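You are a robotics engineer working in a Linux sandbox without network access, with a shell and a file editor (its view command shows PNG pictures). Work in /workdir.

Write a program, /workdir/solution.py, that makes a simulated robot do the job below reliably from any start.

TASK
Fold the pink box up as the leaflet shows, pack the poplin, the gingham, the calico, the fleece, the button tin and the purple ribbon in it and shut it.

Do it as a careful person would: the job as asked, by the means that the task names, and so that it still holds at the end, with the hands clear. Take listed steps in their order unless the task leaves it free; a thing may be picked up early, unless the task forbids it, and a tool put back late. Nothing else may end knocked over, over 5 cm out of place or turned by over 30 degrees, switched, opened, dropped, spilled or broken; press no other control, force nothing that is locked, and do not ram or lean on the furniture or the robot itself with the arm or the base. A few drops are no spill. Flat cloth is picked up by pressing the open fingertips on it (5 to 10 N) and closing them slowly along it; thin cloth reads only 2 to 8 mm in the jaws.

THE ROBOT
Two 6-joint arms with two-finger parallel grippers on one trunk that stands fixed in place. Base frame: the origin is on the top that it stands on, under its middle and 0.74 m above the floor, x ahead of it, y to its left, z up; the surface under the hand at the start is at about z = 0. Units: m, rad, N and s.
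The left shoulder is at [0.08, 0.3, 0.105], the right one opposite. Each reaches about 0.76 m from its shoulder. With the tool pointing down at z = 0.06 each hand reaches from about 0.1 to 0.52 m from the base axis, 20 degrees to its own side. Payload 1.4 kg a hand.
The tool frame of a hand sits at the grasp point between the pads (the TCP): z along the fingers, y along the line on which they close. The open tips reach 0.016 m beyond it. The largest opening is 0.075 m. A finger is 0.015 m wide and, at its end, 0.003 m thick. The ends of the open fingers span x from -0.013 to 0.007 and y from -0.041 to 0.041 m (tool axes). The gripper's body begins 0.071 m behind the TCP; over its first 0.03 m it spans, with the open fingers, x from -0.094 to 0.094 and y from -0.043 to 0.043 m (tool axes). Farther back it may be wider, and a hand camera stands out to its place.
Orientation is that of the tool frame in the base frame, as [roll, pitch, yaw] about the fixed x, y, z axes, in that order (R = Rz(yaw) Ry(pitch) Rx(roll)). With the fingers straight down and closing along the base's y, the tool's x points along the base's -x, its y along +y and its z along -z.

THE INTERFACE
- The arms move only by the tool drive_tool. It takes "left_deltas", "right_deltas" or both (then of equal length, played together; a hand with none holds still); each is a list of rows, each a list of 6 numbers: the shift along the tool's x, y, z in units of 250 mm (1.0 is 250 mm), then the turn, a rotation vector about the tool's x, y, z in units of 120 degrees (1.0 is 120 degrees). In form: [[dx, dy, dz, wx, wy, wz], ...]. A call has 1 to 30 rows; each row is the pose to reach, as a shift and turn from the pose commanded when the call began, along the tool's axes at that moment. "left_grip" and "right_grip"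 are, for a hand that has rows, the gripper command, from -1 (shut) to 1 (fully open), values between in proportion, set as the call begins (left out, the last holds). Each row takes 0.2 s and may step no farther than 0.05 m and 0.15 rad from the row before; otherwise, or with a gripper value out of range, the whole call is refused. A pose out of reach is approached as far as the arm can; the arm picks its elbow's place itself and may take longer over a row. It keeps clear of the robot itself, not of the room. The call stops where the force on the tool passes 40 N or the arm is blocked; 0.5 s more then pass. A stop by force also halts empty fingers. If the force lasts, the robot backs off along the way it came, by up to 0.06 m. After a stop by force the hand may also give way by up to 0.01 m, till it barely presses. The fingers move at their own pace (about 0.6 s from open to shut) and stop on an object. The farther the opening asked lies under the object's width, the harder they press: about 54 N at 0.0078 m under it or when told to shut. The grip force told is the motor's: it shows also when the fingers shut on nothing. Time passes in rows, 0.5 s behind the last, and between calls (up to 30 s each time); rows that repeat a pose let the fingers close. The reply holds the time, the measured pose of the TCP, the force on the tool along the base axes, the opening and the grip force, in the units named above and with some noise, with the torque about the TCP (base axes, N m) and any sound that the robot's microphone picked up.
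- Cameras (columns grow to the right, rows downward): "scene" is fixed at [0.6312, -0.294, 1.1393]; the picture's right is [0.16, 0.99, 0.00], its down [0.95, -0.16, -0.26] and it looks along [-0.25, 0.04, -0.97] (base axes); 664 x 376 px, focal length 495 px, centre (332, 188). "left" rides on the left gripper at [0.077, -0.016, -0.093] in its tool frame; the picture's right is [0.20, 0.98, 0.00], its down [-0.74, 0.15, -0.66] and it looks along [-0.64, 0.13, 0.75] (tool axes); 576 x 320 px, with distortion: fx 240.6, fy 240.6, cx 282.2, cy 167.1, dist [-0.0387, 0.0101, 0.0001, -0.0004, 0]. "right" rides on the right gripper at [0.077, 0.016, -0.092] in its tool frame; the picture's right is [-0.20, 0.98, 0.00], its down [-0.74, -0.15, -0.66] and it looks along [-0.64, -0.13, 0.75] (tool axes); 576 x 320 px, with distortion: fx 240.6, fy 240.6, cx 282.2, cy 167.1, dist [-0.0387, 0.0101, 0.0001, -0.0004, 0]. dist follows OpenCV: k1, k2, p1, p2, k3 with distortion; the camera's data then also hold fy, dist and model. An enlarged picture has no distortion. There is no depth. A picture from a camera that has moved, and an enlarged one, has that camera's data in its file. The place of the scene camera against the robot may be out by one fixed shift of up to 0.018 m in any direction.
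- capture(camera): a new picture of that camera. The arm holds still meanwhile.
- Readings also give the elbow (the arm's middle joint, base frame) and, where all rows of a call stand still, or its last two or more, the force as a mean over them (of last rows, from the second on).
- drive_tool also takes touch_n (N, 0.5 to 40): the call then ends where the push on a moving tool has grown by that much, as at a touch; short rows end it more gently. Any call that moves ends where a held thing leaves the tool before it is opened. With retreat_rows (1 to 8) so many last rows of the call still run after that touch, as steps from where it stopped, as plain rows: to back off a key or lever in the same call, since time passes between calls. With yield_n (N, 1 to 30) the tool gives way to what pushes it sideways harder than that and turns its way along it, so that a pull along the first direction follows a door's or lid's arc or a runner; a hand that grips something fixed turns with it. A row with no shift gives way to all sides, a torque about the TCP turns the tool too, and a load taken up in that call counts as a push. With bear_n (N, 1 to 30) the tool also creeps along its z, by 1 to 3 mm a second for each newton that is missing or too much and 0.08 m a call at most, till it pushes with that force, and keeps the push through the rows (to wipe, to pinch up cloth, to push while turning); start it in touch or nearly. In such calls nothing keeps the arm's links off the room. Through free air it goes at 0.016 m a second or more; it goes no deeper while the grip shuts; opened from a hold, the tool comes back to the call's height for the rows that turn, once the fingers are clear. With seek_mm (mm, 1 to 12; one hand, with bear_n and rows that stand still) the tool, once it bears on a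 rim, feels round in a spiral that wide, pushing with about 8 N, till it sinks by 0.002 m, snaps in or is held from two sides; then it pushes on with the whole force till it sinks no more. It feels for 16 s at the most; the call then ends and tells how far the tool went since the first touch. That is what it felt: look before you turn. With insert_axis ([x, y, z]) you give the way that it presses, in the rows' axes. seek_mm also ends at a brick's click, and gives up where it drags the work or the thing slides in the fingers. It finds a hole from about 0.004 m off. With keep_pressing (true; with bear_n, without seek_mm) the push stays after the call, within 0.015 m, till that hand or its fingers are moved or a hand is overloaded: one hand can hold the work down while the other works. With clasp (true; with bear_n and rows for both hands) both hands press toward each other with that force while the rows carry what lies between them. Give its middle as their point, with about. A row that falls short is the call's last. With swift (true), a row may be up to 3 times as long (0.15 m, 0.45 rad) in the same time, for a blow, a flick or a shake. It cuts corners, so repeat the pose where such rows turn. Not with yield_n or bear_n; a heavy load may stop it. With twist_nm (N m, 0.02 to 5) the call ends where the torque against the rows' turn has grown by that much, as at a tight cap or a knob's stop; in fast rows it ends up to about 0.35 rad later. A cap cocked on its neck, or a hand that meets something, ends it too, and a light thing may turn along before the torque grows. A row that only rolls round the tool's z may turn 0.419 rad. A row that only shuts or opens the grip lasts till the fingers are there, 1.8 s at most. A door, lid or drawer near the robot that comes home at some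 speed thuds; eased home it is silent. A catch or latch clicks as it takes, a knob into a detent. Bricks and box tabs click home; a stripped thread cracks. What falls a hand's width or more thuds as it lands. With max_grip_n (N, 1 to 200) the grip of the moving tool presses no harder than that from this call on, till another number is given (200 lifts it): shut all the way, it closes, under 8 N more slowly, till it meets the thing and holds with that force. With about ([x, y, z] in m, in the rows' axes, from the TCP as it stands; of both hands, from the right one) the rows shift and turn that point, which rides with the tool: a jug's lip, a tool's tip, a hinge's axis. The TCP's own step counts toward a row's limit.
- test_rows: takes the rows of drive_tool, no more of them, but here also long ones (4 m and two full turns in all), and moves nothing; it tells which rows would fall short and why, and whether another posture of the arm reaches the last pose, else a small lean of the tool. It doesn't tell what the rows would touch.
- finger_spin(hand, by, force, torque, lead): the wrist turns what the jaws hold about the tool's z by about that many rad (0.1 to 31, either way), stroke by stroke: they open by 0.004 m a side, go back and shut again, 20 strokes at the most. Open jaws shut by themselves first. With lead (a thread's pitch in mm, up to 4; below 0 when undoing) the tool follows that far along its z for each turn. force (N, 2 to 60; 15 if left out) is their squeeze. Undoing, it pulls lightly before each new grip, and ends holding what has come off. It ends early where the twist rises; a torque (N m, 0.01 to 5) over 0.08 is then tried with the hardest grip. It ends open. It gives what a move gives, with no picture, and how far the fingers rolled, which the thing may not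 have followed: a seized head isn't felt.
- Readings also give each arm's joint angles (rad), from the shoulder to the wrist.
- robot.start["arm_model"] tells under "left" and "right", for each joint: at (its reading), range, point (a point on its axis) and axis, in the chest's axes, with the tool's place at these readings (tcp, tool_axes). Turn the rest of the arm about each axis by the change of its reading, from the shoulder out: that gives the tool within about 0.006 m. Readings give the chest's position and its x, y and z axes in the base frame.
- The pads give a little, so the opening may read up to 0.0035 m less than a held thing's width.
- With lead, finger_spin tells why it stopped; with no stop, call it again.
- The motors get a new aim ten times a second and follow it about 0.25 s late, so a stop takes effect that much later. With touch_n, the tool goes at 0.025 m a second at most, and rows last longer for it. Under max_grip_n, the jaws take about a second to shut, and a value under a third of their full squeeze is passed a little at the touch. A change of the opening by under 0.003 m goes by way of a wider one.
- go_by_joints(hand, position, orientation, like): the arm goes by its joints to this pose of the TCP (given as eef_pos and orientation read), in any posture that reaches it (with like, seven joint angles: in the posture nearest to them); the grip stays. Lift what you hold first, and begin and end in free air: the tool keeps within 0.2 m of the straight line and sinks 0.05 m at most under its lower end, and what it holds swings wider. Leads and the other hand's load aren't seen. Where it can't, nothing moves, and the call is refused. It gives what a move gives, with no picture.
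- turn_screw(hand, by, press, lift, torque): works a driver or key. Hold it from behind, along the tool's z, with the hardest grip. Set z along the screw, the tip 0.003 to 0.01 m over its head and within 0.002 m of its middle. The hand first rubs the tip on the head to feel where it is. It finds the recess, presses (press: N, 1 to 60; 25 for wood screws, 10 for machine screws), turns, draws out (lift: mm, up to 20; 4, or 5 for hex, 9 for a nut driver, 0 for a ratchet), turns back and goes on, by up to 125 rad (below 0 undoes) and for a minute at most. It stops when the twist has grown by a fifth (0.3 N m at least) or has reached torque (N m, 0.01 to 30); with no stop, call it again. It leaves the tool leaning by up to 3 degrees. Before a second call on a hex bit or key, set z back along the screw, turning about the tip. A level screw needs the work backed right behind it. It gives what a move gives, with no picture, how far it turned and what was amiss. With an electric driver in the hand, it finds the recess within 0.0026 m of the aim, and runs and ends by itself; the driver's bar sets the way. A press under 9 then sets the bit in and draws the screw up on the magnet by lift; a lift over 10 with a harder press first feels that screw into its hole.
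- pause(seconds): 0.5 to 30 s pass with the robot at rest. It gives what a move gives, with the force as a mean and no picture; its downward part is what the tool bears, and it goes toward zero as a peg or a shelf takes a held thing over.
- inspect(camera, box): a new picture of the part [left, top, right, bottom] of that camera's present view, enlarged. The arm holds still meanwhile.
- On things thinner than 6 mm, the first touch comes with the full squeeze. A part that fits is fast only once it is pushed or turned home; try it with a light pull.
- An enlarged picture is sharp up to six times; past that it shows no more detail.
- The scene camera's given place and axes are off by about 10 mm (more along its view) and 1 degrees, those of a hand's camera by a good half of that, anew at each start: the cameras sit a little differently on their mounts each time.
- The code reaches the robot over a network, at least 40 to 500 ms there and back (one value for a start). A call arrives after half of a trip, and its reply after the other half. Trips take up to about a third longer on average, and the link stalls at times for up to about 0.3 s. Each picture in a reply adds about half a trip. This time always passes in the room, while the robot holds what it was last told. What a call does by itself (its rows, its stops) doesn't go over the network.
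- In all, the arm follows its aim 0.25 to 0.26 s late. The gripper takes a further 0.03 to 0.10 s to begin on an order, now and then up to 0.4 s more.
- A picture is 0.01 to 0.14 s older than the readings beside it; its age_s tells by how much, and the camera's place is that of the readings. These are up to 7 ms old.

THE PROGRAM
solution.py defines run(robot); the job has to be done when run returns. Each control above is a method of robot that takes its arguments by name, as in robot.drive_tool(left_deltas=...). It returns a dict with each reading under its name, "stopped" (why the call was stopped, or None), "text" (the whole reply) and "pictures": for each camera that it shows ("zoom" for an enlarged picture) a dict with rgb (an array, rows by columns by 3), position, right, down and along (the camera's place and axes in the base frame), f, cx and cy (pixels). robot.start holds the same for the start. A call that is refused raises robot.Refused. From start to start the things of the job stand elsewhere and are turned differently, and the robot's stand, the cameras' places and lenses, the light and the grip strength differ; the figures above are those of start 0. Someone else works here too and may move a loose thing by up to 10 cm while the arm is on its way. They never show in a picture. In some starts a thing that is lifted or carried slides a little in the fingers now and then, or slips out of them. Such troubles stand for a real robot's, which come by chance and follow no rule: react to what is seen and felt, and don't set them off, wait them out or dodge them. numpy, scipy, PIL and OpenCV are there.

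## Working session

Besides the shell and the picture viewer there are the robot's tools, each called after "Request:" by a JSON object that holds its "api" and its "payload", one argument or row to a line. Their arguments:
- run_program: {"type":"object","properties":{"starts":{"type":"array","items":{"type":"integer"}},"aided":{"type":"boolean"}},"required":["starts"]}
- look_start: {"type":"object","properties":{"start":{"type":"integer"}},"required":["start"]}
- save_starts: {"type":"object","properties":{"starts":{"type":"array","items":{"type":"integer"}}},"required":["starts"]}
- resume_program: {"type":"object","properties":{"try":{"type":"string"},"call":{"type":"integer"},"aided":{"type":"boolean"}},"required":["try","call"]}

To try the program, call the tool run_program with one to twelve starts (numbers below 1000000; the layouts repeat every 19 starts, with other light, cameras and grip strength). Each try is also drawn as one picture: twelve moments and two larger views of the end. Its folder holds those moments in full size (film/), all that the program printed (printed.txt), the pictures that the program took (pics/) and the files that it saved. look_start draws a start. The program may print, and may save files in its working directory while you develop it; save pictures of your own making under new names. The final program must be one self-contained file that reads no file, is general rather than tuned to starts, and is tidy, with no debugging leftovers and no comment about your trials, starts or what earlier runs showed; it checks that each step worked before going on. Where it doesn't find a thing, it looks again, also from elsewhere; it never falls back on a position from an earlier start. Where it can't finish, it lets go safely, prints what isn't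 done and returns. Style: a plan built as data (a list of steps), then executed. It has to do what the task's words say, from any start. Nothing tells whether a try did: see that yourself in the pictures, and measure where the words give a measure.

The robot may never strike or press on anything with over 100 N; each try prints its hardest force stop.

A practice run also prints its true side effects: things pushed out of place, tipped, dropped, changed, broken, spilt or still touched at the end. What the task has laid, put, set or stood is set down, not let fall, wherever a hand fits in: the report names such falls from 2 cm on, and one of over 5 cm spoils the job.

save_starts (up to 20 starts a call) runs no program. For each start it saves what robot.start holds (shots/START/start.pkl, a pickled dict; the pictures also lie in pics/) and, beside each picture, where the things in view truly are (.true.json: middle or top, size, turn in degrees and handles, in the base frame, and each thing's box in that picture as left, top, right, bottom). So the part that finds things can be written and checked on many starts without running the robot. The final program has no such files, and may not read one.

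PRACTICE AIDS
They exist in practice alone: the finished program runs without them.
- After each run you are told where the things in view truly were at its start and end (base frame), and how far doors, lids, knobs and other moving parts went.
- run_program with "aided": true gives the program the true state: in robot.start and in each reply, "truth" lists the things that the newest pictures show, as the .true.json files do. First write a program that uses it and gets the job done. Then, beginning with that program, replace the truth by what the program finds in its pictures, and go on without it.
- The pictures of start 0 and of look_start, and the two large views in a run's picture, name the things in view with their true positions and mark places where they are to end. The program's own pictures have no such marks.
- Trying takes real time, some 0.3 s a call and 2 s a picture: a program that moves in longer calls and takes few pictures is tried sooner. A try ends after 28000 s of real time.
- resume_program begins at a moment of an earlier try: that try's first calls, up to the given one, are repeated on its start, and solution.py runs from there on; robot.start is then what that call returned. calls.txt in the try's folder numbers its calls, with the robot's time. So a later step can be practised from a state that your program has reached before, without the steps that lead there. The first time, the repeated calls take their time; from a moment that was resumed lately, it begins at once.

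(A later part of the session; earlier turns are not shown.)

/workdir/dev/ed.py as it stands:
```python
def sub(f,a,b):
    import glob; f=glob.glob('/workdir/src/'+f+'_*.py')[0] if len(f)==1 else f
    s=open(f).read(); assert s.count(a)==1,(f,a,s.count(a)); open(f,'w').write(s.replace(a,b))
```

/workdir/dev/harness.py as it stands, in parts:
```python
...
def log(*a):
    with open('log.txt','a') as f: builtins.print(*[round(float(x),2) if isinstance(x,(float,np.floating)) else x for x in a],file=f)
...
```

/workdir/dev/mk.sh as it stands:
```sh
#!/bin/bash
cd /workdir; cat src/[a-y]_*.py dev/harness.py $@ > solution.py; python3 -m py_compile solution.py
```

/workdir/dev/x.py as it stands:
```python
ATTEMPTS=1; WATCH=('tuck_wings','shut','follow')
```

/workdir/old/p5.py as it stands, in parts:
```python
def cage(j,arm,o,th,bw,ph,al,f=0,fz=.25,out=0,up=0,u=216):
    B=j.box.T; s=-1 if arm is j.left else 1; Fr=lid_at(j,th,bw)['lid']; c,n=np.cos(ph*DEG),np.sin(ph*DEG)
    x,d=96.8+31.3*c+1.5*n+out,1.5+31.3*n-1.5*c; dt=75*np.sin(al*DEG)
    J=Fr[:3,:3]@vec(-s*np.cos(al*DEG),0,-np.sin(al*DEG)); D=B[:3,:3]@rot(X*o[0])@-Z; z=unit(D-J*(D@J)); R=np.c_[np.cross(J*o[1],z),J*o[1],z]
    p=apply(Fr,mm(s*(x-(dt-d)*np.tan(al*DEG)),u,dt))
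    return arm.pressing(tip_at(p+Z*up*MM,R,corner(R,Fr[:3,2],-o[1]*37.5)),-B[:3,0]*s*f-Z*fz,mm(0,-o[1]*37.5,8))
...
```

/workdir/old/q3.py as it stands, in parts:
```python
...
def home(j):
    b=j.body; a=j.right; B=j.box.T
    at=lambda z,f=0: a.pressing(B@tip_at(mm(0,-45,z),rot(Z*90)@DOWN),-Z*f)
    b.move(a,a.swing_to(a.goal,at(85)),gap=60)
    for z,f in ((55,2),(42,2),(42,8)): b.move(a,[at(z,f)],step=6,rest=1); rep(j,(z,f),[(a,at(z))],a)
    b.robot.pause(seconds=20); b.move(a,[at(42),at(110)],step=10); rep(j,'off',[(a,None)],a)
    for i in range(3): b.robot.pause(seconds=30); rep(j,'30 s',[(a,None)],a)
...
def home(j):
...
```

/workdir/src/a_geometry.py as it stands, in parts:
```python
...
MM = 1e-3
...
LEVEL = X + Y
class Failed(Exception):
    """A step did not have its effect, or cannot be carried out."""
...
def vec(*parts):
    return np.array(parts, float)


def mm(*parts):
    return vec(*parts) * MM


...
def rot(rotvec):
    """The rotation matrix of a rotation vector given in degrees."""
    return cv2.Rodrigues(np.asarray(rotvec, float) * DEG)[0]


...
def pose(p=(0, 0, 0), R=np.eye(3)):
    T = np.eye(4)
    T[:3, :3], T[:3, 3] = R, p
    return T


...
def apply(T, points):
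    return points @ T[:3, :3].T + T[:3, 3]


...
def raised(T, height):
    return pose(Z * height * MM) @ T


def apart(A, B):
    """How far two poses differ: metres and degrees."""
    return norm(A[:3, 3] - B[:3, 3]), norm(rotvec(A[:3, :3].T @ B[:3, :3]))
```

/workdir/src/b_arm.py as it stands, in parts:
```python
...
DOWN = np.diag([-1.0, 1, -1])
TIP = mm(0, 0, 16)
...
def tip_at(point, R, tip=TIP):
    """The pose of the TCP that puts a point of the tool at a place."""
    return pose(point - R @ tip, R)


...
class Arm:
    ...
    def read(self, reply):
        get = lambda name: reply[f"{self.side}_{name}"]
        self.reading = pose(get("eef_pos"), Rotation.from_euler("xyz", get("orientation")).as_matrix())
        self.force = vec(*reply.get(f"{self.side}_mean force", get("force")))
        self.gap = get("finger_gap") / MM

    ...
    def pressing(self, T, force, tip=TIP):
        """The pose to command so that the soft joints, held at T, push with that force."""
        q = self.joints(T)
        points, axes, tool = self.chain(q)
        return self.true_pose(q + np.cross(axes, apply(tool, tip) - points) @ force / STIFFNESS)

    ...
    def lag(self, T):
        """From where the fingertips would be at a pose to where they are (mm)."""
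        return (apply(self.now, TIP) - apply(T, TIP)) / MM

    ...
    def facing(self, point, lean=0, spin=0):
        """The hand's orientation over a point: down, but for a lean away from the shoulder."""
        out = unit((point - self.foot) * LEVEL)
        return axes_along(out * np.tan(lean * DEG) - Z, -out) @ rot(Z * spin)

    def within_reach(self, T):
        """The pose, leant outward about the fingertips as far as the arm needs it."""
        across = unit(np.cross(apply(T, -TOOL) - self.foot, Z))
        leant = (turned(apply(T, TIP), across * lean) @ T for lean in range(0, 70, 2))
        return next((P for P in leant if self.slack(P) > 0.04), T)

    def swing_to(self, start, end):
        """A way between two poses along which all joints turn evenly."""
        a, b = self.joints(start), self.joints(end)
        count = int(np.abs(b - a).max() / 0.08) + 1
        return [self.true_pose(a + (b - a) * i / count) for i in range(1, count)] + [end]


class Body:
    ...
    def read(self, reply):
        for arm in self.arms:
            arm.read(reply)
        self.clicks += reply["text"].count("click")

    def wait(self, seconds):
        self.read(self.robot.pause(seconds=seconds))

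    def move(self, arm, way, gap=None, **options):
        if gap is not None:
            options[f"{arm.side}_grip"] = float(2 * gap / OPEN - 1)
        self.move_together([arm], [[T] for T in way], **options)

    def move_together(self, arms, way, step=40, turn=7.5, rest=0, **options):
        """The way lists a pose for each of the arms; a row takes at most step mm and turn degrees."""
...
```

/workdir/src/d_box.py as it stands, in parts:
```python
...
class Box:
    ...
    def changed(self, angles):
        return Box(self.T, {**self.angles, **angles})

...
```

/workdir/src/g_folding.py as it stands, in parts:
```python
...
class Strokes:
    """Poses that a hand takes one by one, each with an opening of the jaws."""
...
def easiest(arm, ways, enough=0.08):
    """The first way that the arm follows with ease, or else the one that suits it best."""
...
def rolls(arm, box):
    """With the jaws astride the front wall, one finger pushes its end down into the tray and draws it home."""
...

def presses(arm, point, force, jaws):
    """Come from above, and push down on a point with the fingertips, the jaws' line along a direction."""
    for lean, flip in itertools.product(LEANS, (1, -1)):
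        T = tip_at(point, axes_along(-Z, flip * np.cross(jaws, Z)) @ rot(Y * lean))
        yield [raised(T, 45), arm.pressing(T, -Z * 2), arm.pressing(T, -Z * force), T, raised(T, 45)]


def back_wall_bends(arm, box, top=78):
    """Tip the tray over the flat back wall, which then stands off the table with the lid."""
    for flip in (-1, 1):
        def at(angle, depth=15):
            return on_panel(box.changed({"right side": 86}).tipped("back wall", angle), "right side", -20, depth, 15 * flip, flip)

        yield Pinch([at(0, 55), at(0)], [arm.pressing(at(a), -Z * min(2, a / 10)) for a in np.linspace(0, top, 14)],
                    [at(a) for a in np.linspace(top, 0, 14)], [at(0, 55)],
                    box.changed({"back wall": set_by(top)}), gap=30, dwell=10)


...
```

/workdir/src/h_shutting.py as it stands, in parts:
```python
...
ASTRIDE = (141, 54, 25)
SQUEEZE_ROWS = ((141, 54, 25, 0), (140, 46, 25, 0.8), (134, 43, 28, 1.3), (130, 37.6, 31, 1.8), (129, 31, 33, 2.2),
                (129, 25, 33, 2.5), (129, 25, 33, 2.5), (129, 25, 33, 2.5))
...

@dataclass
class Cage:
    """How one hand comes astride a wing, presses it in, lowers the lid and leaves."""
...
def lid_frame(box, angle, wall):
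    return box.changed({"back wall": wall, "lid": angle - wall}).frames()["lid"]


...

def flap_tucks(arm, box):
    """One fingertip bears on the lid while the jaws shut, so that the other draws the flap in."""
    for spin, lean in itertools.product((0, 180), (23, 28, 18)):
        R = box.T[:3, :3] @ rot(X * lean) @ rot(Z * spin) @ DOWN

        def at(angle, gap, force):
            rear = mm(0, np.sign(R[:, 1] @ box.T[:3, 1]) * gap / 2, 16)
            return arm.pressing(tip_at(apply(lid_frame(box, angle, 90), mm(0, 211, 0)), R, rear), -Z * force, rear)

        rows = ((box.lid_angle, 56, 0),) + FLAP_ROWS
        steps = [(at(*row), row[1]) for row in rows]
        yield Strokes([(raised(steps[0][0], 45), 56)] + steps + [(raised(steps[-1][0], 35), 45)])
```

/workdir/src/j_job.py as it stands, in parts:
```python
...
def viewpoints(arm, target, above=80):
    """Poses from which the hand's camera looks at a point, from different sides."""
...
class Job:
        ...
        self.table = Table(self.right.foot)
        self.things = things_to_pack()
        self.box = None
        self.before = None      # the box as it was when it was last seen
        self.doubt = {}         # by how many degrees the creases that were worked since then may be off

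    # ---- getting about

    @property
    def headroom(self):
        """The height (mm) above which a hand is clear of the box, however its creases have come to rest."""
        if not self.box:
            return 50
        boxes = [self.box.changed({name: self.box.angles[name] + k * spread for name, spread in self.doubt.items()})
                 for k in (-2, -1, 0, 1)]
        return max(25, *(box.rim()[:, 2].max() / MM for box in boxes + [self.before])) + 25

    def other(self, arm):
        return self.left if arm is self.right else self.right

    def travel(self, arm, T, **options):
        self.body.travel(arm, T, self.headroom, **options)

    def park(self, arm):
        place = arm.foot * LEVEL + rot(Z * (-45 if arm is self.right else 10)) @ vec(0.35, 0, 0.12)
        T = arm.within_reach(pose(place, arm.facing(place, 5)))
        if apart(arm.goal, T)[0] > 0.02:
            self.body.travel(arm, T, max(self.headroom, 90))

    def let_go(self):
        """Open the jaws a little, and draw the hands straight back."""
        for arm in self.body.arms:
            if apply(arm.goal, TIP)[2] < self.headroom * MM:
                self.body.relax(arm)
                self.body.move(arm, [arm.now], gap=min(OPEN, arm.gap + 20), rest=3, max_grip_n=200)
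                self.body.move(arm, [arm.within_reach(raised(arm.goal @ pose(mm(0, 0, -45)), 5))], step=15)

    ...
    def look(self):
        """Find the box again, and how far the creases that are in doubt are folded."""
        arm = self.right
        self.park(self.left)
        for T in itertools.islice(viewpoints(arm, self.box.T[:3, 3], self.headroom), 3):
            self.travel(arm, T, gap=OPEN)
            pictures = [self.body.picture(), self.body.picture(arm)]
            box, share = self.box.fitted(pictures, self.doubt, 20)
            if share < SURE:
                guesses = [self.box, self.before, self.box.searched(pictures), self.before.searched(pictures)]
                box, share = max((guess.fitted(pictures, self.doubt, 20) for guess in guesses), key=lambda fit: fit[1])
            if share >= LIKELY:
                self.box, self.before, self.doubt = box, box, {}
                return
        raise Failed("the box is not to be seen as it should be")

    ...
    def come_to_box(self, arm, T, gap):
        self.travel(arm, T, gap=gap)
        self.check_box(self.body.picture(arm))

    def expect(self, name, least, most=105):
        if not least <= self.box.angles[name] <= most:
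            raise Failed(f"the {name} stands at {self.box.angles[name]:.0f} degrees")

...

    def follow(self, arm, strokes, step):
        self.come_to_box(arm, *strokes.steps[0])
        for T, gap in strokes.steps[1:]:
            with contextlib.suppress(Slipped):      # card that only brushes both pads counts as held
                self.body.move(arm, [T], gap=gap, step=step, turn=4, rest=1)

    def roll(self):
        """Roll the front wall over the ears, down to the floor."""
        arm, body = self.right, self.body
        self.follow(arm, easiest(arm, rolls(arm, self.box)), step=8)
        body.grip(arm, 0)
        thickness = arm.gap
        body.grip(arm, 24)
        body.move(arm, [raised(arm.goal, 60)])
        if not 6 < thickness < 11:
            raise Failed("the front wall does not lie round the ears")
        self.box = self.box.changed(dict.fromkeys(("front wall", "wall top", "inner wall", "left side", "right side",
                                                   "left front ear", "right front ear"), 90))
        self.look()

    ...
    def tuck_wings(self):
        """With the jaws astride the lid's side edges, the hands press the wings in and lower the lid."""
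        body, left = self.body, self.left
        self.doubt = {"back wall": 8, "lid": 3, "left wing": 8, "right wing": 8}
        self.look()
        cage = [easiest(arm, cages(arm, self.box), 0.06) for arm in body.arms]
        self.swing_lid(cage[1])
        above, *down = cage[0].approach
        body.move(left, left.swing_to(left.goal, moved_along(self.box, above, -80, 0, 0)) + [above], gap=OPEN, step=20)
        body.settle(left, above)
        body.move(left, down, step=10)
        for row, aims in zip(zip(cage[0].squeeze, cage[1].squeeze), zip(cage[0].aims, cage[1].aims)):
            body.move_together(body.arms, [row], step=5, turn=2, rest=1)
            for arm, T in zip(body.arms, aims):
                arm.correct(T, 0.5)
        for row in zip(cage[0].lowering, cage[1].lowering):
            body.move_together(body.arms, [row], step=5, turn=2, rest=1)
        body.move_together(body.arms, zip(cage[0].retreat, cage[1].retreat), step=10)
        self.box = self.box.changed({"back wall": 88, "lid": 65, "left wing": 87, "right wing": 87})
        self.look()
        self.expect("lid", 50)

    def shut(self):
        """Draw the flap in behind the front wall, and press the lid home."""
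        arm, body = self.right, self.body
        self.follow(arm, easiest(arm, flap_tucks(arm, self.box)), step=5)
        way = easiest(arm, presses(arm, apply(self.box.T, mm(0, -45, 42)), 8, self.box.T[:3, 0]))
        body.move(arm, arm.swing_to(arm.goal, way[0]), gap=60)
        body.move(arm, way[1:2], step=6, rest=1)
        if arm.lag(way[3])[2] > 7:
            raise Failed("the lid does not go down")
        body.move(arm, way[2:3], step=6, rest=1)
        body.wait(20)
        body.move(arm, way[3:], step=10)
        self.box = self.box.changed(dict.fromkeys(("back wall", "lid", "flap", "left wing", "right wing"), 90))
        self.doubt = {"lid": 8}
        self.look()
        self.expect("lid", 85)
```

View /tmp/a.png

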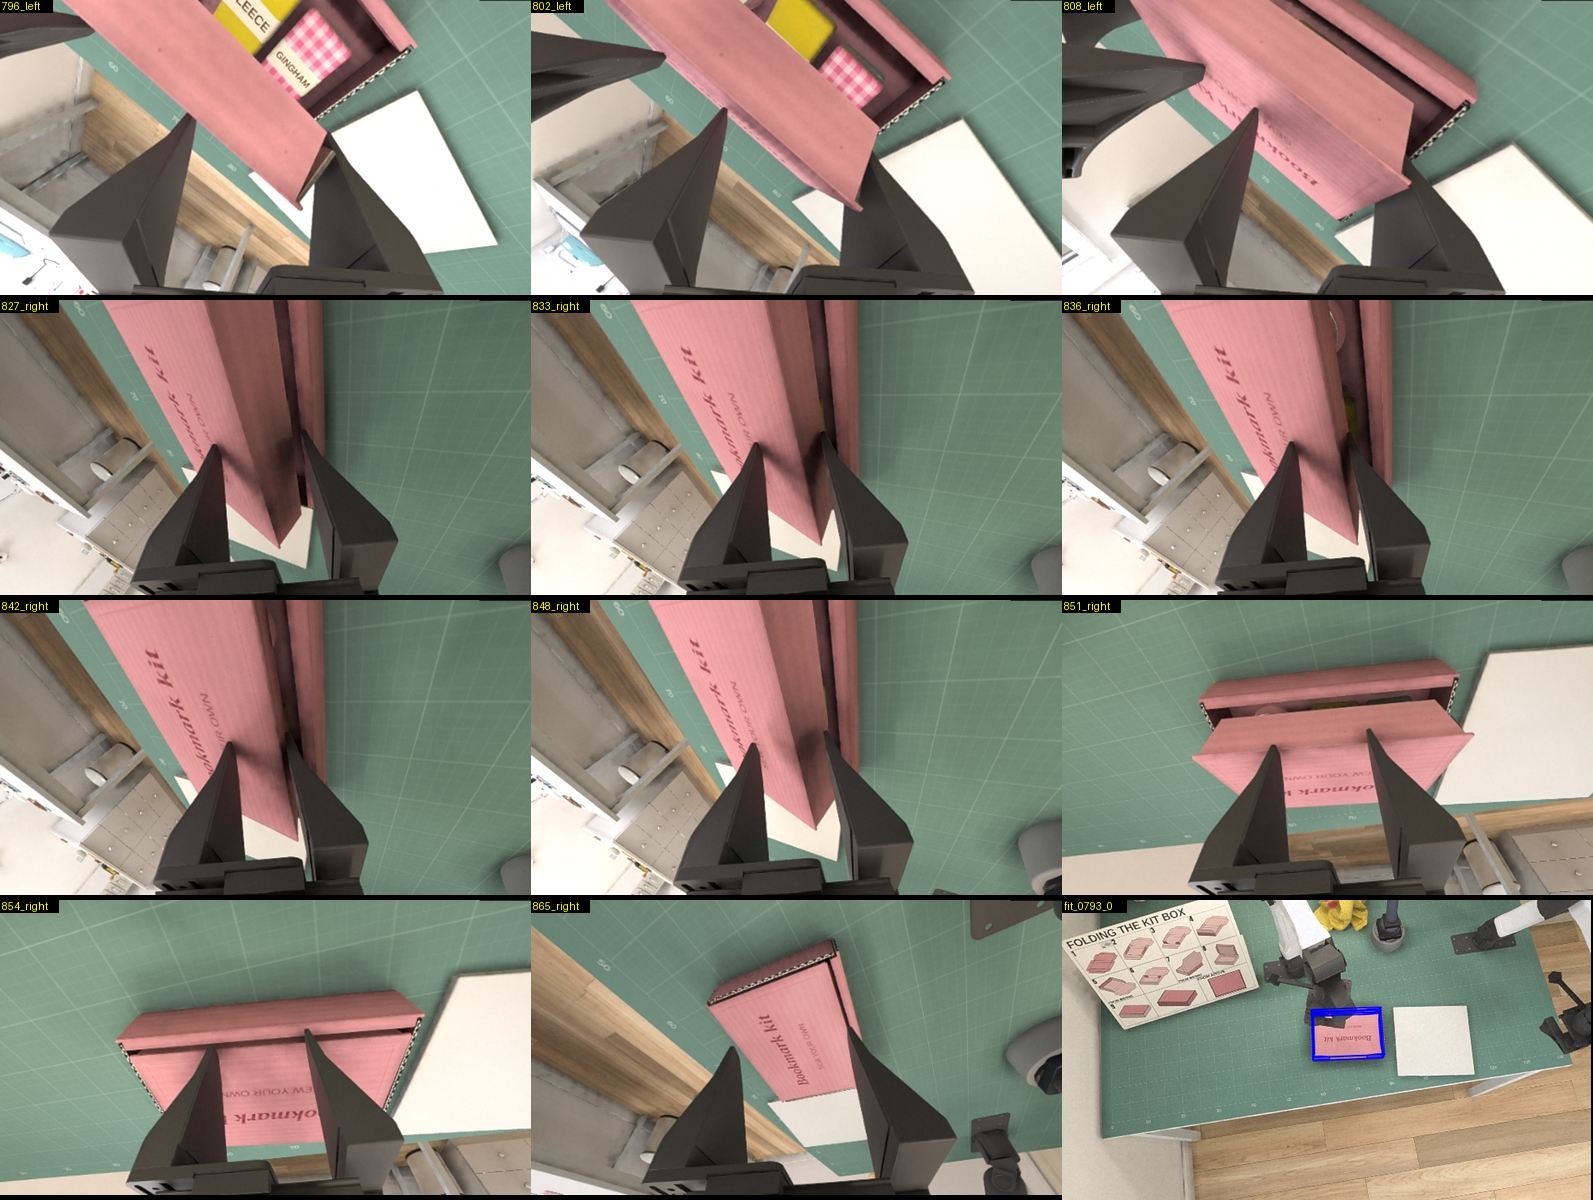

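```bash
cd /workdir; cat > /tmp/e.py <<'EOF'
exec(open('/workdir/dev/ed.py').read())
s=open('/workdir/src/h_shutting.py').read()
a=s.index("SQUEEZE_ROWS ="); b=s.index("@dataclass\nclass Cage")
s=s[:a]+'''SQUEEZE_ROWS = ((141, 54, 25, 0), (140, 46, 25, 0.8), (135, 43, 28, 1.3), (132, 37.6, 31, 1.8), (131, 31, 33, 2.2),
                (131, 26, 33, 2.5), (134, 26, 33, 2.5))
LOWERING_ROWS = ((141, 27, 33, 2.2), (150, 27, 33, 2), (158, 32, 33, 1.6))
# The lid's angle, the opening of the jaws (mm), the hand's lean, and the rear fingertip's push on the lid (N).
FLAP_ROWS = ((160, 56, 23, 2), (161, 48, 23, 2), (162, 41, 23, 2), (163, 35, 23, 2), (167, 35, 23, 2.2),
             (171, 35, 23, 2.2), (173, 40, 12, 2.2), (176, 45, 0, 2.2), (180, 45, -3, 2.5))


'''+s[b:]
a=s.index("def flap_tucks")
s=s[:a]+'''def flap_tucks(arm, box):
    """One fingertip bears on the lid while the jaws shut, so that the other draws the flap in."""
    for tilt, spin in itertools.product((0, 5, -5, 10, -10), (0, 180)):
        def at(angle, gap, lean, force, pull=0):
            R = box.T[:3, :3] @ rot(X * lean) @ rot(Z * spin) @ DOWN @ rot(Y * tilt)
            rear = mm(0, np.sign(R[:, 1] @ box.T[:3, 1]) * gap / 2, 16)
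            T = tip_at(apply(lid_frame(box, angle, 90), mm(0, 211, 0)), R, rear)
            return arm.pressing(T, -Z * force - box.T[:3, 1] * pull, rear), gap

        (first, wide), (last, narrow) = at(box.lid_angle, *FLAP_ROWS[0][1:3], 0), at(*FLAP_ROWS[-1][:3], 0)
        yield Strokes([(raised(first, 45), wide), (first, wide)] + [at(*row) for row in FLAP_ROWS]
                      + [at(*FLAP_ROWS[-1][:3], 7, 1.5), (last, narrow), (raised(last, 45), narrow)])


'''
open('/workdir/src/h_shutting.py','w').write(s)
s=open('/workdir/src/g_folding.py').read()
a=s.index("def presses"); b=s.index("def back_wall_bends"); s=s[:a]+s[b:]
open('/workdir/src/g_folding.py','w').write(s)
s=open('/workdir/src/j_job.py').read()
a=s.index("    def shut(self)")
s=s[:a]+'''    def shut(self):
        """Draw the flap in behind the front wall, and press the lid home."""
        arm, body = self.right, self.body
        self.tuck_wings()
        *tuck, (pressed, _), (home, _), (above, _) = easiest(arm, flap_tucks(arm, self.box)).steps
        self.doubt = {"back wall": 5, "lid": 12}
        self.follow(arm, tuck, step=5)
        if arm.lag(home)[2] > 8:
            raise Failed("the lid does not go down")
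        body.move(arm, [pressed], step=6, rest=1)
        body.wait(20)
        body.move(arm, [home, above], step=10)
        self.box = self.box.changed(dict.fromkeys(("back wall", "lid", "flap"), 90))
        self.look()
        self.expect("back wall", 84)
        self.expect("lid", 176 - self.box.angles["back wall"])


'''
open('/workdir/src/j_job.py','w').write(s)
sub('j','''    def follow(self, arm, strokes, step):
        self.come_to_box(arm, *strokes.steps[0])
        for T, gap in strokes.steps[1:]:''','''    def follow(self, arm, strokes, step):
        self.come_to_box(arm, *strokes[0])
        for T, gap in strokes[1:]:''')
sub('j','easiest(arm, rolls(arm, self.box)), step=8','easiest(arm, rolls(arm, self.box)).steps, step=8')
sub('j','''        body, left = self.body, self.left
        self.doubt = {"back wall": 8''','''        body, left = self.body, self.left
        if self.box.lid_angle > 135:
            return
        self.doubt = {"back wall": 8''')
sub('j','''        for row in zip(cage[0].lowering, cage[1].lowering):
            body.move_together(body.arms, [row], step=5, turn=2, rest=1)
''','''        body.move_together(body.arms, zip(cage[0].lowering, cage[1].lowering), step=5, turn=2, rest=1)
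''')
sub('j','''        self.expect("lid", 50)
''','''        self.expect("lid", 135 - self.box.angles["back wall"])
''')
sub('j','''    def park(self, arm):
        place = arm.foot * LEVEL + rot(Z * (-45 if arm is self.right else 10)) @ vec(0.35, 0, 0.12)
        T = arm.within_reach(pose(place, arm.facing(place, 5)))
        if apart(arm.goal, T)[0] > 0.02:
            self.body.travel(arm, T, max(self.headroom, 90))
''','''    def park(self, arm):
        if not arm.parked:
            self.body.travel(arm, arm.parking, max(self.headroom, 90))
''')
sub('j','if apply(arm.goal, TIP)[2] < self.headroom * MM:','if not arm.parked and apply(arm.goal, TIP)[2] < self.headroom * MM:')
sub('b','''    def swing_to(self''','''    @property
    def parking(self):
        place = self.foot * LEVEL + rot(Z * (-45 if self.side == "right" else 10)) @ vec(0.35, 0, 0.12)
        return self.within_reach(pose(place, self.facing(place, 5)))

    @property
    def parked(self):
        return apart(self.goal, self.parking)[0] < 0.02

    def swing_to(self''')
sub('j','''        self.park(self.left)
        for T in itertools.islice(viewpoints(arm, self.box.T''','''        self.park(self.left)
        if self.box.angles["back wall"] > 10:
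            self.doubt = {"back wall": 4, **self.doubt}
        for T in itertools.islice(viewpoints(arm, self.box.T''')
EOF
python3 /tmp/e.py; echo "ATTEMPTS=5; WATCH=('tuck_wings','shut')" > dev/x.py; dev/mk.sh dev/x.py
```

```text
(no output)
```

Request:
{"api": "run_program", "payload": {
  "starts": [2,6,11,15],
  "aided": true
}}

```text
start 2: the program ran to its end; ended at 1599 s after 889 calls; force stops 1, the hardest at 40 N; side effects: none; picture: runs/084_start2/film.png
truly, at the start (base frame, m): pink box middle [0.333, -0.275, 0.002], turned -151.0 degrees; poplin middle [0.353, 0.139, 0.016], turned -77.0 degrees; pink box inside top [0.334, -0.276, 0.003], turned -151.0 degrees; gingham middle [0.372, 0.029, 0.016], turned -82.0 degrees; calico middle [0.276, 0.125, 0.016], turned -83.0 degrees; fleece middle [0.295, 0.015, 0.016], turned -78.0 degrees; button tin middle [0.2, 0.105, 0.017], turned -80.0 degrees; purple ribbon middle [0.218, 0.007, 0.017], turned -80.0 degrees; pink box back wall middle [0.376, -0.355, 0.002], turned to -0.0 degrees (shut 90.0, open 0.0); pink box left back ear middle [0.482, -0.297, 0.002], turned to 0.0 degrees (shut 90.0, open 0.0); pink box left side middle [0.439, -0.217, 0.002], turned to 0.0 degrees (shut 90.0, open 0.0); pink box lid middle [0.417, -0.43, 0.002], turned to 0.0 degrees (shut 90.0, open 0.0); pink box left lid wing middle [0.516, -0.379, 0.002], turned to 0.0 degrees (shut 90.0, open 0.0); pink box front wall middle [0.289, -0.194, 0.002], turned to -0.0 degrees (shut 90.0, open 0.0); pink box left front ear middle [0.395, -0.136, 0.002], turned to 0.0 degrees (shut 90.0, open 0.0); pink box wall top middle [0.278, -0.174, 0.002], turned to -0.0 degrees (shut 90.0, open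 0.0)
truly, at the end (base frame, m): pink box middle [0.314, -0.181, 0.002], turned -94.0 degrees; poplin middle [0.324, -0.123, 0.011], turned -3.0 degrees; pink box inside top [0.315, -0.181, 0.003], turned -94.0 degrees; gingham middle [0.326, -0.123, 0.027], turned 176.0 degrees; pink box right lid wing middle [0.31, -0.279, 0.025], turned to 86.9 degrees (shut 90.0, open 0.0); pink box right side middle [0.307, -0.283, 0.021], turned to 88.9 degrees (shut 90.0, open 0.0); pink box lid middle [0.318, -0.181, 0.04], turned to 90.0 degrees (shut 90.0, open 0.0); pink box wall top middle [0.245, -0.177, 0.041], turned to 80.3 degrees (shut 90.0, open 0.0); pink box lid flap middle [0.252, -0.177, 0.024], turned to 90.4 degrees (shut 90.0, open 0.0); pink box inner wall middle [0.249, -0.177, 0.023], turned to 98.5 degrees (shut 90.0, open 0.0); pink box front wall middle [0.242, -0.177, 0.021], turned to 89.3 degrees (shut 90.0, open 0.0); pink box back wall middle [0.385, -0.185, 0.021], turned to 90.6 degrees (shut 90.0, open 0.0); pink box left lid wing middle [0.322, -0.084, 0.025], turned to 86.9 degrees (shut 90.0, open 0.0); pink box left side middle [0.32, -0.079, 0.021], turned to 88.9 degrees (shut 90.0, open 0.0); goods board middle [0.287, 0.069, 0.004], turned -80.0 degrees; yellow t-shirt middle [-0.083, -0.224, 0.034], its own corners (two of the hem, then the upper outer ends) [[0.013, -0.192, 0.003], [-0.079, -0.189, 0.001], [-0.152, -0.152, 0.004], [-0.049, -0.319, 0.001]], the middle of its top edge [-0.178, -0.265, 0.011], 23% lying open
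truly, parts that move: pink box back wall turns from 90 (shut) to 0 (open) degrees: -0 at the start, -1 to 90.7 on the way, 90.6 at the end; pink box left back ear turns from 90 (shut) to 0 (open) degrees: 0 at the start, -30.9 to 149.8 on the way, 88.4 at the end; pink box left side turns from 90 (shut) to 0 (open) degrees: 0 at the start, 0 to 148.6 on the way, 88.9 at the end; pink box lid turns from 90 (shut) to 0 (open) degrees: 0 at the start, -1 to 90 on the way, 90 at the end; pink box left lid wing turns from 90 (shut) to 0 (open) degrees: 0 at the start, 0 to 96.2 on the way, 86.9 at the end; pink box front wall turns from 90 (shut) to 0 (open) degrees: -0 at the start, -0.1 to 90.7 on the way, 89.3 at the end; pink box left front ear turns from 90 (shut) to 0 (open) degrees: 0 at the start, -30.2 to 151.3 on the way, 89.5 at the end; pink box wall top turns from 90 (shut) to 0 (open) degrees: -0 at the start, -0 to 98.2 on the way, 80.3 at the end

start 6: the program ran to its end; ended at 1461 s after 822 calls; force stops 0; side effects: none; picture: runs/084_start6/film.png
truly, at the start (base frame, m): pink box middle [0.216, -0.185, 0.002], turned 174.0 degrees; poplin middle [0.204, 0.159, 0.016], turned 40.0 degrees; pink box inside top [0.216, -0.186, 0.003], turned 174.0 degrees; gingham middle [0.294, 0.226, 0.016], turned 35.0 degrees; calico middle [0.251, 0.097, 0.016], turned 34.0 degrees; fleece middle [0.341, 0.164, 0.016], turned 39.0 degrees; button tin middle [0.303, 0.038, 0.017], turned 37.0 degrees; purple ribbon middle [0.383, 0.099, 0.017], turned 37.0 degrees; pink box left back ear middle [0.327, -0.288, 0.002], turned to 0.0 degrees (shut 90.0, open 0.0); pink box left side middle [0.337, -0.198, 0.002], turned to 0.0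 degrees (shut 90.0, open 0.0); pink box left lid wing middle [0.308, -0.376, 0.002], turned to 0.0 degrees (shut 90.0, open 0.0); goods board middle [0.296, 0.131, 0.004], turned 37.0 degrees; pink box back wall middle [0.206, -0.276, 0.002], turned to -0.0 degrees (shut 90.0, open 0.0); pink box left front ear middle [0.346, -0.106, 0.002], turned to 0.0 degrees (shut 90.0, open 0.0); pink box lid middle [0.197, -0.361, 0.002], turned to 0.0 degrees (shut 90.0, open 0.0); pink box lid flap middle [0.188, -0.442, 0.002], turned to 0.0 degrees (shut 90.0, open 0.0)
truly, at the end (base frame, m): pink box middle [0.306, -0.186, 0.002], turned -91.0 degrees; poplin middle [0.314, -0.128, 0.011], turned 1.0 degrees; pink box inside top [0.308, -0.186, 0.003], turned -91.0 degrees; gingham middle [0.315, -0.127, 0.027], turned -3.0 degrees; fleece middle [0.311, -0.18, 0.027], turned -1.0 degrees; pink box right lid wing middle [0.307, -0.284, 0.025], turned to 86.9 degrees (shut 90.0, open 0.0); pink box right side middle [0.304, -0.288, 0.021], turned to 89.0 degrees (shut 90.0, open 0.0); pink box right front ear middle [0.236, -0.262, 0.021], turned to 89.5 degrees (shut 90.0, open 0.0); pink box wall top middle [0.238, -0.185, 0.041], turned to 83.7 degrees (shut 90.0, open 0.0); pink box lid middle [0.311, -0.186, 0.039], turned to 90.6 degrees (shut 90.0, open 0.0); pink box lid flap middle [0.245, -0.185, 0.022], turned to 89.8 degrees (shut 90.0, open 0.0); pink box inner wall middle [0.242, -0.185, 0.022], turned to 95.2 degrees (shut 90.0, open 0.0); pink box front wall middle [0.235, -0.185, 0.021], turned to 89.2 degrees (shut 90.0, open 0.0); pink box back wall middle [0.378, -0.188, 0.021], turned to 90.6 degrees (shut 90.0, open 0.0); pink box left lid wing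 middle [0.311, -0.089, 0.025], turned to 86.9 degrees (shut 90.0, open 0.0); pink box left side middle [0.309, -0.085, 0.021], turned to 89.0 degrees (shut 90.0, open 0.0)
truly, parts that move: pink box left back ear turns from 90 (shut) to 0 (open) degrees: 0 at the start, -31.6 to 150.6 on the way, 88.9 at the end; pink box left side turns from 90 (shut) to 0 (open) degrees: 0 at the start, 0 to 148.7 on the way, 89 at the end; pink box left lid wing turns from 90 (shut) to 0 (open) degrees: 0 at the start, 0 to 93.2 on the way, 86.9 at the end; pink box back wall turns from 90 (shut) to 0 (open) degrees: -0 at the start, -1.3 to 90.7 on the way, 90.6 at the end; pink box left front ear turns from 90 (shut) to 0 (open) degrees: 0 at the start, -30.9 to 151.1 on the way, 89.5 at the end; pink box lid turns from 90 (shut) to 0 (open) degrees: 0 at the start, -1.1 to 90.6 on the way, 90.6 at the end; pink box lid flap turns from 90 (shut) to 0 (open) degrees: 0 at the start, 0 to 148.8 on the way, 89.8 at the end; pink box right lid wing turns from 90 (shut) to 0 (open) degrees: 0 at the start, 0 to 94 on the way, 86.9 at the end

start 11: the program ran to its end; ended at 855 s after 416 calls; force stops 1, the hardest at 40 N; side effects: none; picture: runs/084_start11/film.png
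truly, at the start (base frame, m): pink box middle [0.315, -0.271, 0.002], turned 99.0 degrees; poplin middle [0.289, -0.027, 0.016], turned 138.0 degrees; gingham middle [0.211, 0.054, 0.016], turned 133.0 degrees; calico middle [0.345, 0.028, 0.016], turned 132.0 degrees; fleece middle [0.267, 0.109, 0.016], turned 137.0 degrees; button tin middle [0.396, 0.087, 0.017], turned 135.0 degrees; purple ribbon middle [0.326, 0.158, 0.017], turned 135.0 degrees; pink box front wall middle [0.405, -0.257, 0.002], turned to -0.0 degrees (shut 90.0, open 0.0); pink box wall top middle [0.427, -0.253, 0.002], turned to -0.0 degrees (shut 90.0, open 0.0); pink box inner wall middle [0.449, -0.25, 0.002], turned to 0.0 degrees (shut 90.0, open 0.0); pink box left front ear middle [0.425, -0.376, 0.002], turned to 0.0 degrees (shut 90.0, open 0.0); pink box left side middle [0.333, -0.39, 0.002], turned to 0.0 degrees (shut 90.0, open 0.0); pink box right front ear middle [0.387, -0.137, 0.002], turned to 0.0 degrees (shut 90.0, open 0.0); pink box back wall middle [0.224, -0.285, 0.002], turned to -0.0 degrees (shut 90.0, open 0.0); pink box right side middle [0.296, -0.151, 0.002], turned to 0.0 degrees (shut 90.0, open 0.0); pink box left back ear middle [0.244, -0.404, 0.002], turned to 0.0 degrees (shut 90.0, open 0.0)
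truly, at the end (base frame, m): pink box middle [0.368, -0.442, 0.002], turned -169.0 degrees; poplin middle [0.289, -0.027, 0.016], turned 138.0 degrees; pink box inside top [0.369, -0.444, 0.003], turned -169.0 degrees; gingham middle [0.211, 0.054, 0.016], turned 133.0 degrees; calico middle [0.345, 0.028, 0.016], turned 132.0 degrees; fleece middle [0.267, 0.109, 0.016], turned 137.0 degrees; button tin middle [0.396, 0.087, 0.017], turned 135.0 degrees; purple ribbon middle [0.326, 0.158, 0.017], turned 135.0 degrees; pink box left side middle [0.469, -0.423, 0.021], turned to 88.6 degrees (shut 90.0, open 0.0); pink box left front ear middle [0.432, -0.36, 0.022], turned to 88.3 degrees (shut 90.0, open 0.0); pink box left back ear middle [0.491, -0.51, 0.021], turned to -13.8 degrees (shut 90.0, open 0.0); pink box inner wall middle [0.35, -0.345, 0.031], turned to 63.4 degrees (shut 90.0, open 0.0); pink box front wall middle [0.351, -0.353, 0.006], turned to 14.0 degrees (shut 90.0, open 0.0); pink box wall top middle [0.347, -0.334, 0.014], turned to 55.7 degrees (shut 90.0, open 0.0); pink box back wall middle [0.386, -0.532, 0.002], turned to -0.0 degrees (shut 90.0, open 0.0); pink box right front ear middle [0.279, -0.389, 0.021], turned to 88.4 degrees (shut 90.0, open 0.0)
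truly, parts that move: pink box front wall turns from 90 (shut) to 0 (open) degrees: -0 at the start, -0.2 to 90.8 on the way, 14 at the end; pink box wall top turns from 90 (shut) to 0 (open) degrees: -0 at the start, -0 to 98.3 on the way, 55.7 at the end; pink box inner wall turns from 90 (shut) to 0 (open) degrees: 0 at the start, 0 to 111 on the way, 63.4 at the end; pink box left front ear turns from 90 (shut) to 0 (open) degrees: 0 at the start, -28.4 to 151.6 on the way, 88.3 at the end; pink box left side turns from 90 (shut) to 0 (open) degrees: 0 at the start, 0 to 148.2 on the way, 88.6 at the end; pink box right front ear turns from 90 (shut) to 0 (open) degrees: 0 at the start, -29.7 to 149.3 on the way, 88.4 at the end; pink box back wall turns from 90 (shut) to 0 (open) degrees: -0 at the start, -1.3 to 1 on the way, -0 at the end; pink box right side turns from 90 (shut) to 0 (open) degrees: 0 at the start, 0 to 148.5 on the way, 88.8 at the end

start 15: the program ran to its end; ended at 764 s after 401 calls; force stops 0; side effects: none; picture: runs/084_start15/film.png
truly, at the start (base frame, m): pink box middle [0.313, -0.298, 0.002], turned 84.0 degrees; poplin middle [0.279, 0.215, 0.016], turned -35.0 degrees; gingham middle [0.367, 0.146, 0.016], turned -40.0 degrees; calico middle [0.231, 0.153, 0.016], turned -41.0 degrees; fleece middle [0.32, 0.084, 0.016], turned -36.0 degrees; button tin middle [0.189, 0.087, 0.017], turned -38.0 degrees; purple ribbon middle [0.268, 0.026, 0.017], turned -38.0 degrees; pink box front wall middle [0.404, -0.308, 0.002], turned to -0.0 degrees (shut 90.0, open 0.0); pink box wall top middle [0.426, -0.311, 0.002], turned to -0.0 degrees (shut 90.0, open 0.0); pink box inner wall middle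 [0.448, -0.313, 0.002], turned to 0.0 degrees (shut 90.0, open 0.0); pink box right front ear middle [0.418, -0.188, 0.002], turned to 0.0 degrees (shut 90.0, open 0.0); pink box left front ear middle [0.391, -0.429, 0.002], turned to 0.0 degrees (shut 90.0, open 0.0); pink box right side middle [0.326, -0.178, 0.002], turned to 0.0 degrees (shut 90.0, open 0.0); pink box left side middle [0.299, -0.418, 0.002], turned to 0.0 degrees (shut 90.0, open 0.0); pink box back wall middle [0.222, -0.288, 0.002], turned to -0.0 degrees (shut 90.0, open 0.0); pink box right back ear middle [0.236, -0.168, 0.002], turned to 0.0 degrees (shut 90.0, open 0.0)
truly, at the end (base frame, m): pink box middle [0.354, -0.425, 0.002], turned -174.0 degrees; poplin middle [0.279, 0.215, 0.016], turned -35.0 degrees; pink box inside top [0.354, -0.426, 0.003], turned -174.0 degrees; gingham middle [0.367, 0.146, 0.016], turned -40.0 degrees; calico middle [0.231, 0.153, 0.016], turned -41.0 degrees; fleece middle [0.32, 0.084, 0.016], turned -36.0 degrees; button tin middle [0.189, 0.087, 0.017], turned -38.0 degrees; purple ribbon middle [0.268, 0.026, 0.017], turned -38.0 degrees; pink box inner wall middle [0.343, -0.326, 0.032], turned to 61.2 degrees (shut 90.0, open 0.0); pink box wall top middle [0.341, -0.315, 0.014], turned to 55.8 degrees (shut 90.0, open 0.0); pink box front wall middle [0.344, -0.334, 0.006], turned to 13.7 degrees (shut 90.0, open 0.0); pink box right front ear middle [0.269, -0.365, 0.021], turned to 88.6 degrees (shut 90.0, open 0.0); pink box left front ear middle [0.423, -0.348, 0.021], turned to 88.7 degrees (shut 90.0, open 0.0); pink box right side middle [0.252, -0.436, 0.021], turned to 89.2 degrees (shut 90.0, open 0.0); pink box left side middle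 [0.455, -0.413, 0.021], turned to 89.1 degrees (shut 90.0, open 0.0); pink box back wall middle [0.364, -0.515, 0.002], turned to -0.2 degrees (shut 90.0, open 0.0)
truly, parts that move: pink box front wall turns from 90 (shut) to 0 (open) degrees: -0 at the start, -0.1 to 90 on the way, 13.7 at the end; pink box wall top turns from 90 (shut) to 0 (open) degrees: -0 at the start, -0 to 98.3 on the way, 55.8 at the end; pink box inner wall turns from 90 (shut) to 0 (open) degrees: 0 at the start, 0 to 109.7 on the way, 61.2 at the end; pink box right front ear turns from 90 (shut) to 0 (open) degrees: 0 at the start, -32.5 to 149.3 on the way, 88.6 at the end; pink box left front ear turns from 90 (shut) to 0 (open) degrees: 0 at the start, -32.4 to 151.7 on the way, 88.7 at the end; pink box right side turns from 90 (shut) to 0 (open) degrees: 0 at the start, 0 to 149.1 on the way, 89.2 at the end; pink box left side turns from 90 (shut) to 0 (open) degrees: 0 at the start, 0 to 149 on the way, 89.1 at the end; pink box back wall turns from 90 (shut) to 0 (open) degrees: -0 at the start, -1.5 to 1.6 on the way, -0.2 at the end
```

```bash
cd /workdir; cat > dev/st.sh <<'EOF'
#!/bin/bash
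# st.sh run: failures and last checkpoint of each start
cd /workdir; for d in $(ls -d runs/$1*); do echo "$d: $(grep '^==' $d/log.txt | tail -1)"; awk '/^==/{s=$2+1} /^(FAILED|Trace|STOP)|thud/{print "  ["s+0"] "$0}' $d/log.txt | cut -c1-170 | uniq | tail -${2:-12}; done
EOF
chmod +x dev/st.sh; dev/st.sh 084
```

```text
runs/084_start11: == 10 roll the front wall in call 341 t 662.6
  [10] FAILED 331 move_together something has slipped from the jaws
  [10] STOP 332 stopped in row 2 (right hand): the held thing left the tool; the commanded pose is now the measured one
  [10] FAILED 332 move_together something has slipped from the jaws
  [10] STOP 333 stopped in row 2 (right hand): the held thing left the tool; the commanded pose is now the measured one
  [10] FAILED 333 move_together something has slipped from the jaws
  [11] STOP 357 stopped in row 2 (right hand): the force on the tool passed its limit at 40 N (the readings are from after the stop); the commanded pose is now the me
  [11] FAILED 357 move_together a move was cut short (stopped in row 2 (right hand): the force on the tool passed its limit at 40 N (the readings are from after the stop)
  [11] FAILED 372 check_box the box has moved
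  [11] FAILED 388 check_box the box has moved
  [11] FAILED 404 check_box the box has moved
  [11] FAILED 416 check_box the box has moved
  [11] Trace check_box:1375 < come_to_box:1379 < pinch:1424 < bring:1448 < carry_out:1728 <run_path>.Failed: the box has moved
runs/084_start15: == 10 roll the front wall in call 342 t 632.7
  [10] STOP 332 stopped in row 2 (right hand): the held thing left the tool; the commanded pose is now the measured one
  [10] FAILED 332 move_together something has slipped from the jaws
  [10] STOP 334 stopped in row 2 (right hand): the held thing left the tool; the commanded pose is now the measured one
  [10] FAILED 334 move_together something has slipped from the jaws
  [11] FAILED 363 seat_wall the front wall's tabs have not clicked home
  [11] FAILED 371 check_box the box has moved
  [11] FAILED 381 check_box the box has moved
  [11] FAILED 391 check_box the box has moved
  [11] FAILED 401 check_box the box has moved
  [11] Trace check_box:1375 < come_to_box:1379 < seat_wall:1488 < carry_out:1729 <run_path>.Failed: the box has moved
runs/084_start2: == 25 shut the lid call 889 t 1599.3
  [10] STOP 426 stopped in row 3 (right hand): the held thing left the tool; the commanded pose is now the measured one
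  [10] FAILED 426 move_together something has slipped from the jaws
  [10] STOP 428 stopped in row 2 (right hand): the held thing left the tool; the commanded pose is now the measured one
  [10] FAILED 428 move_together something has slipped from the jaws
  [10] STOP 429 stopped in row 2 (right hand): the held thing left the tool; the commanded pose is now the measured one
  [10] FAILED 429 move_together something has slipped from the jaws
  [10] STOP 431 stopped in row 2 (right hand): the held thing left the tool; the commanded pose is now the measured one
  [10] FAILED 431 move_together something has slipped from the jaws
  [19] STOP 668 stopped in row 10 (right hand): the held thing left the tool; the commanded pose is now the measured one
  [19] FAILED 668 move_together something has slipped from the jaws
  [19] STOP 687 stopped in row 1 (right hand): the force on the tool passed its limit at 40 N (the readings are from after the stop); the commanded pose is now the me
  [19] FAILED 687 move_together a move was cut short (stopped in row 1 (right hand): the force on the tool passed its limit at 40 N (the readings are from after the stop)
runs/084_start6: == 25 shut the lid call 822 t 1461.3
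  [10] STOP 405 stopped in row 2 (right hand): the held thing left the tool; the commanded pose is now the measured one
  [10] FAILED 405 move_together something has slipped from the jaws
  [10] STOP 406 stopped in row 2 (right hand): the held thing left the tool; the commanded pose is now the measured one
  [10] FAILED 406 move_together something has slipped from the jaws
  [10] STOP 407 stopped in row 2 (right hand): the held thing left the tool; the commanded pose is now the measured one
  [10] FAILED 407 move_together something has slipped from the jaws
```

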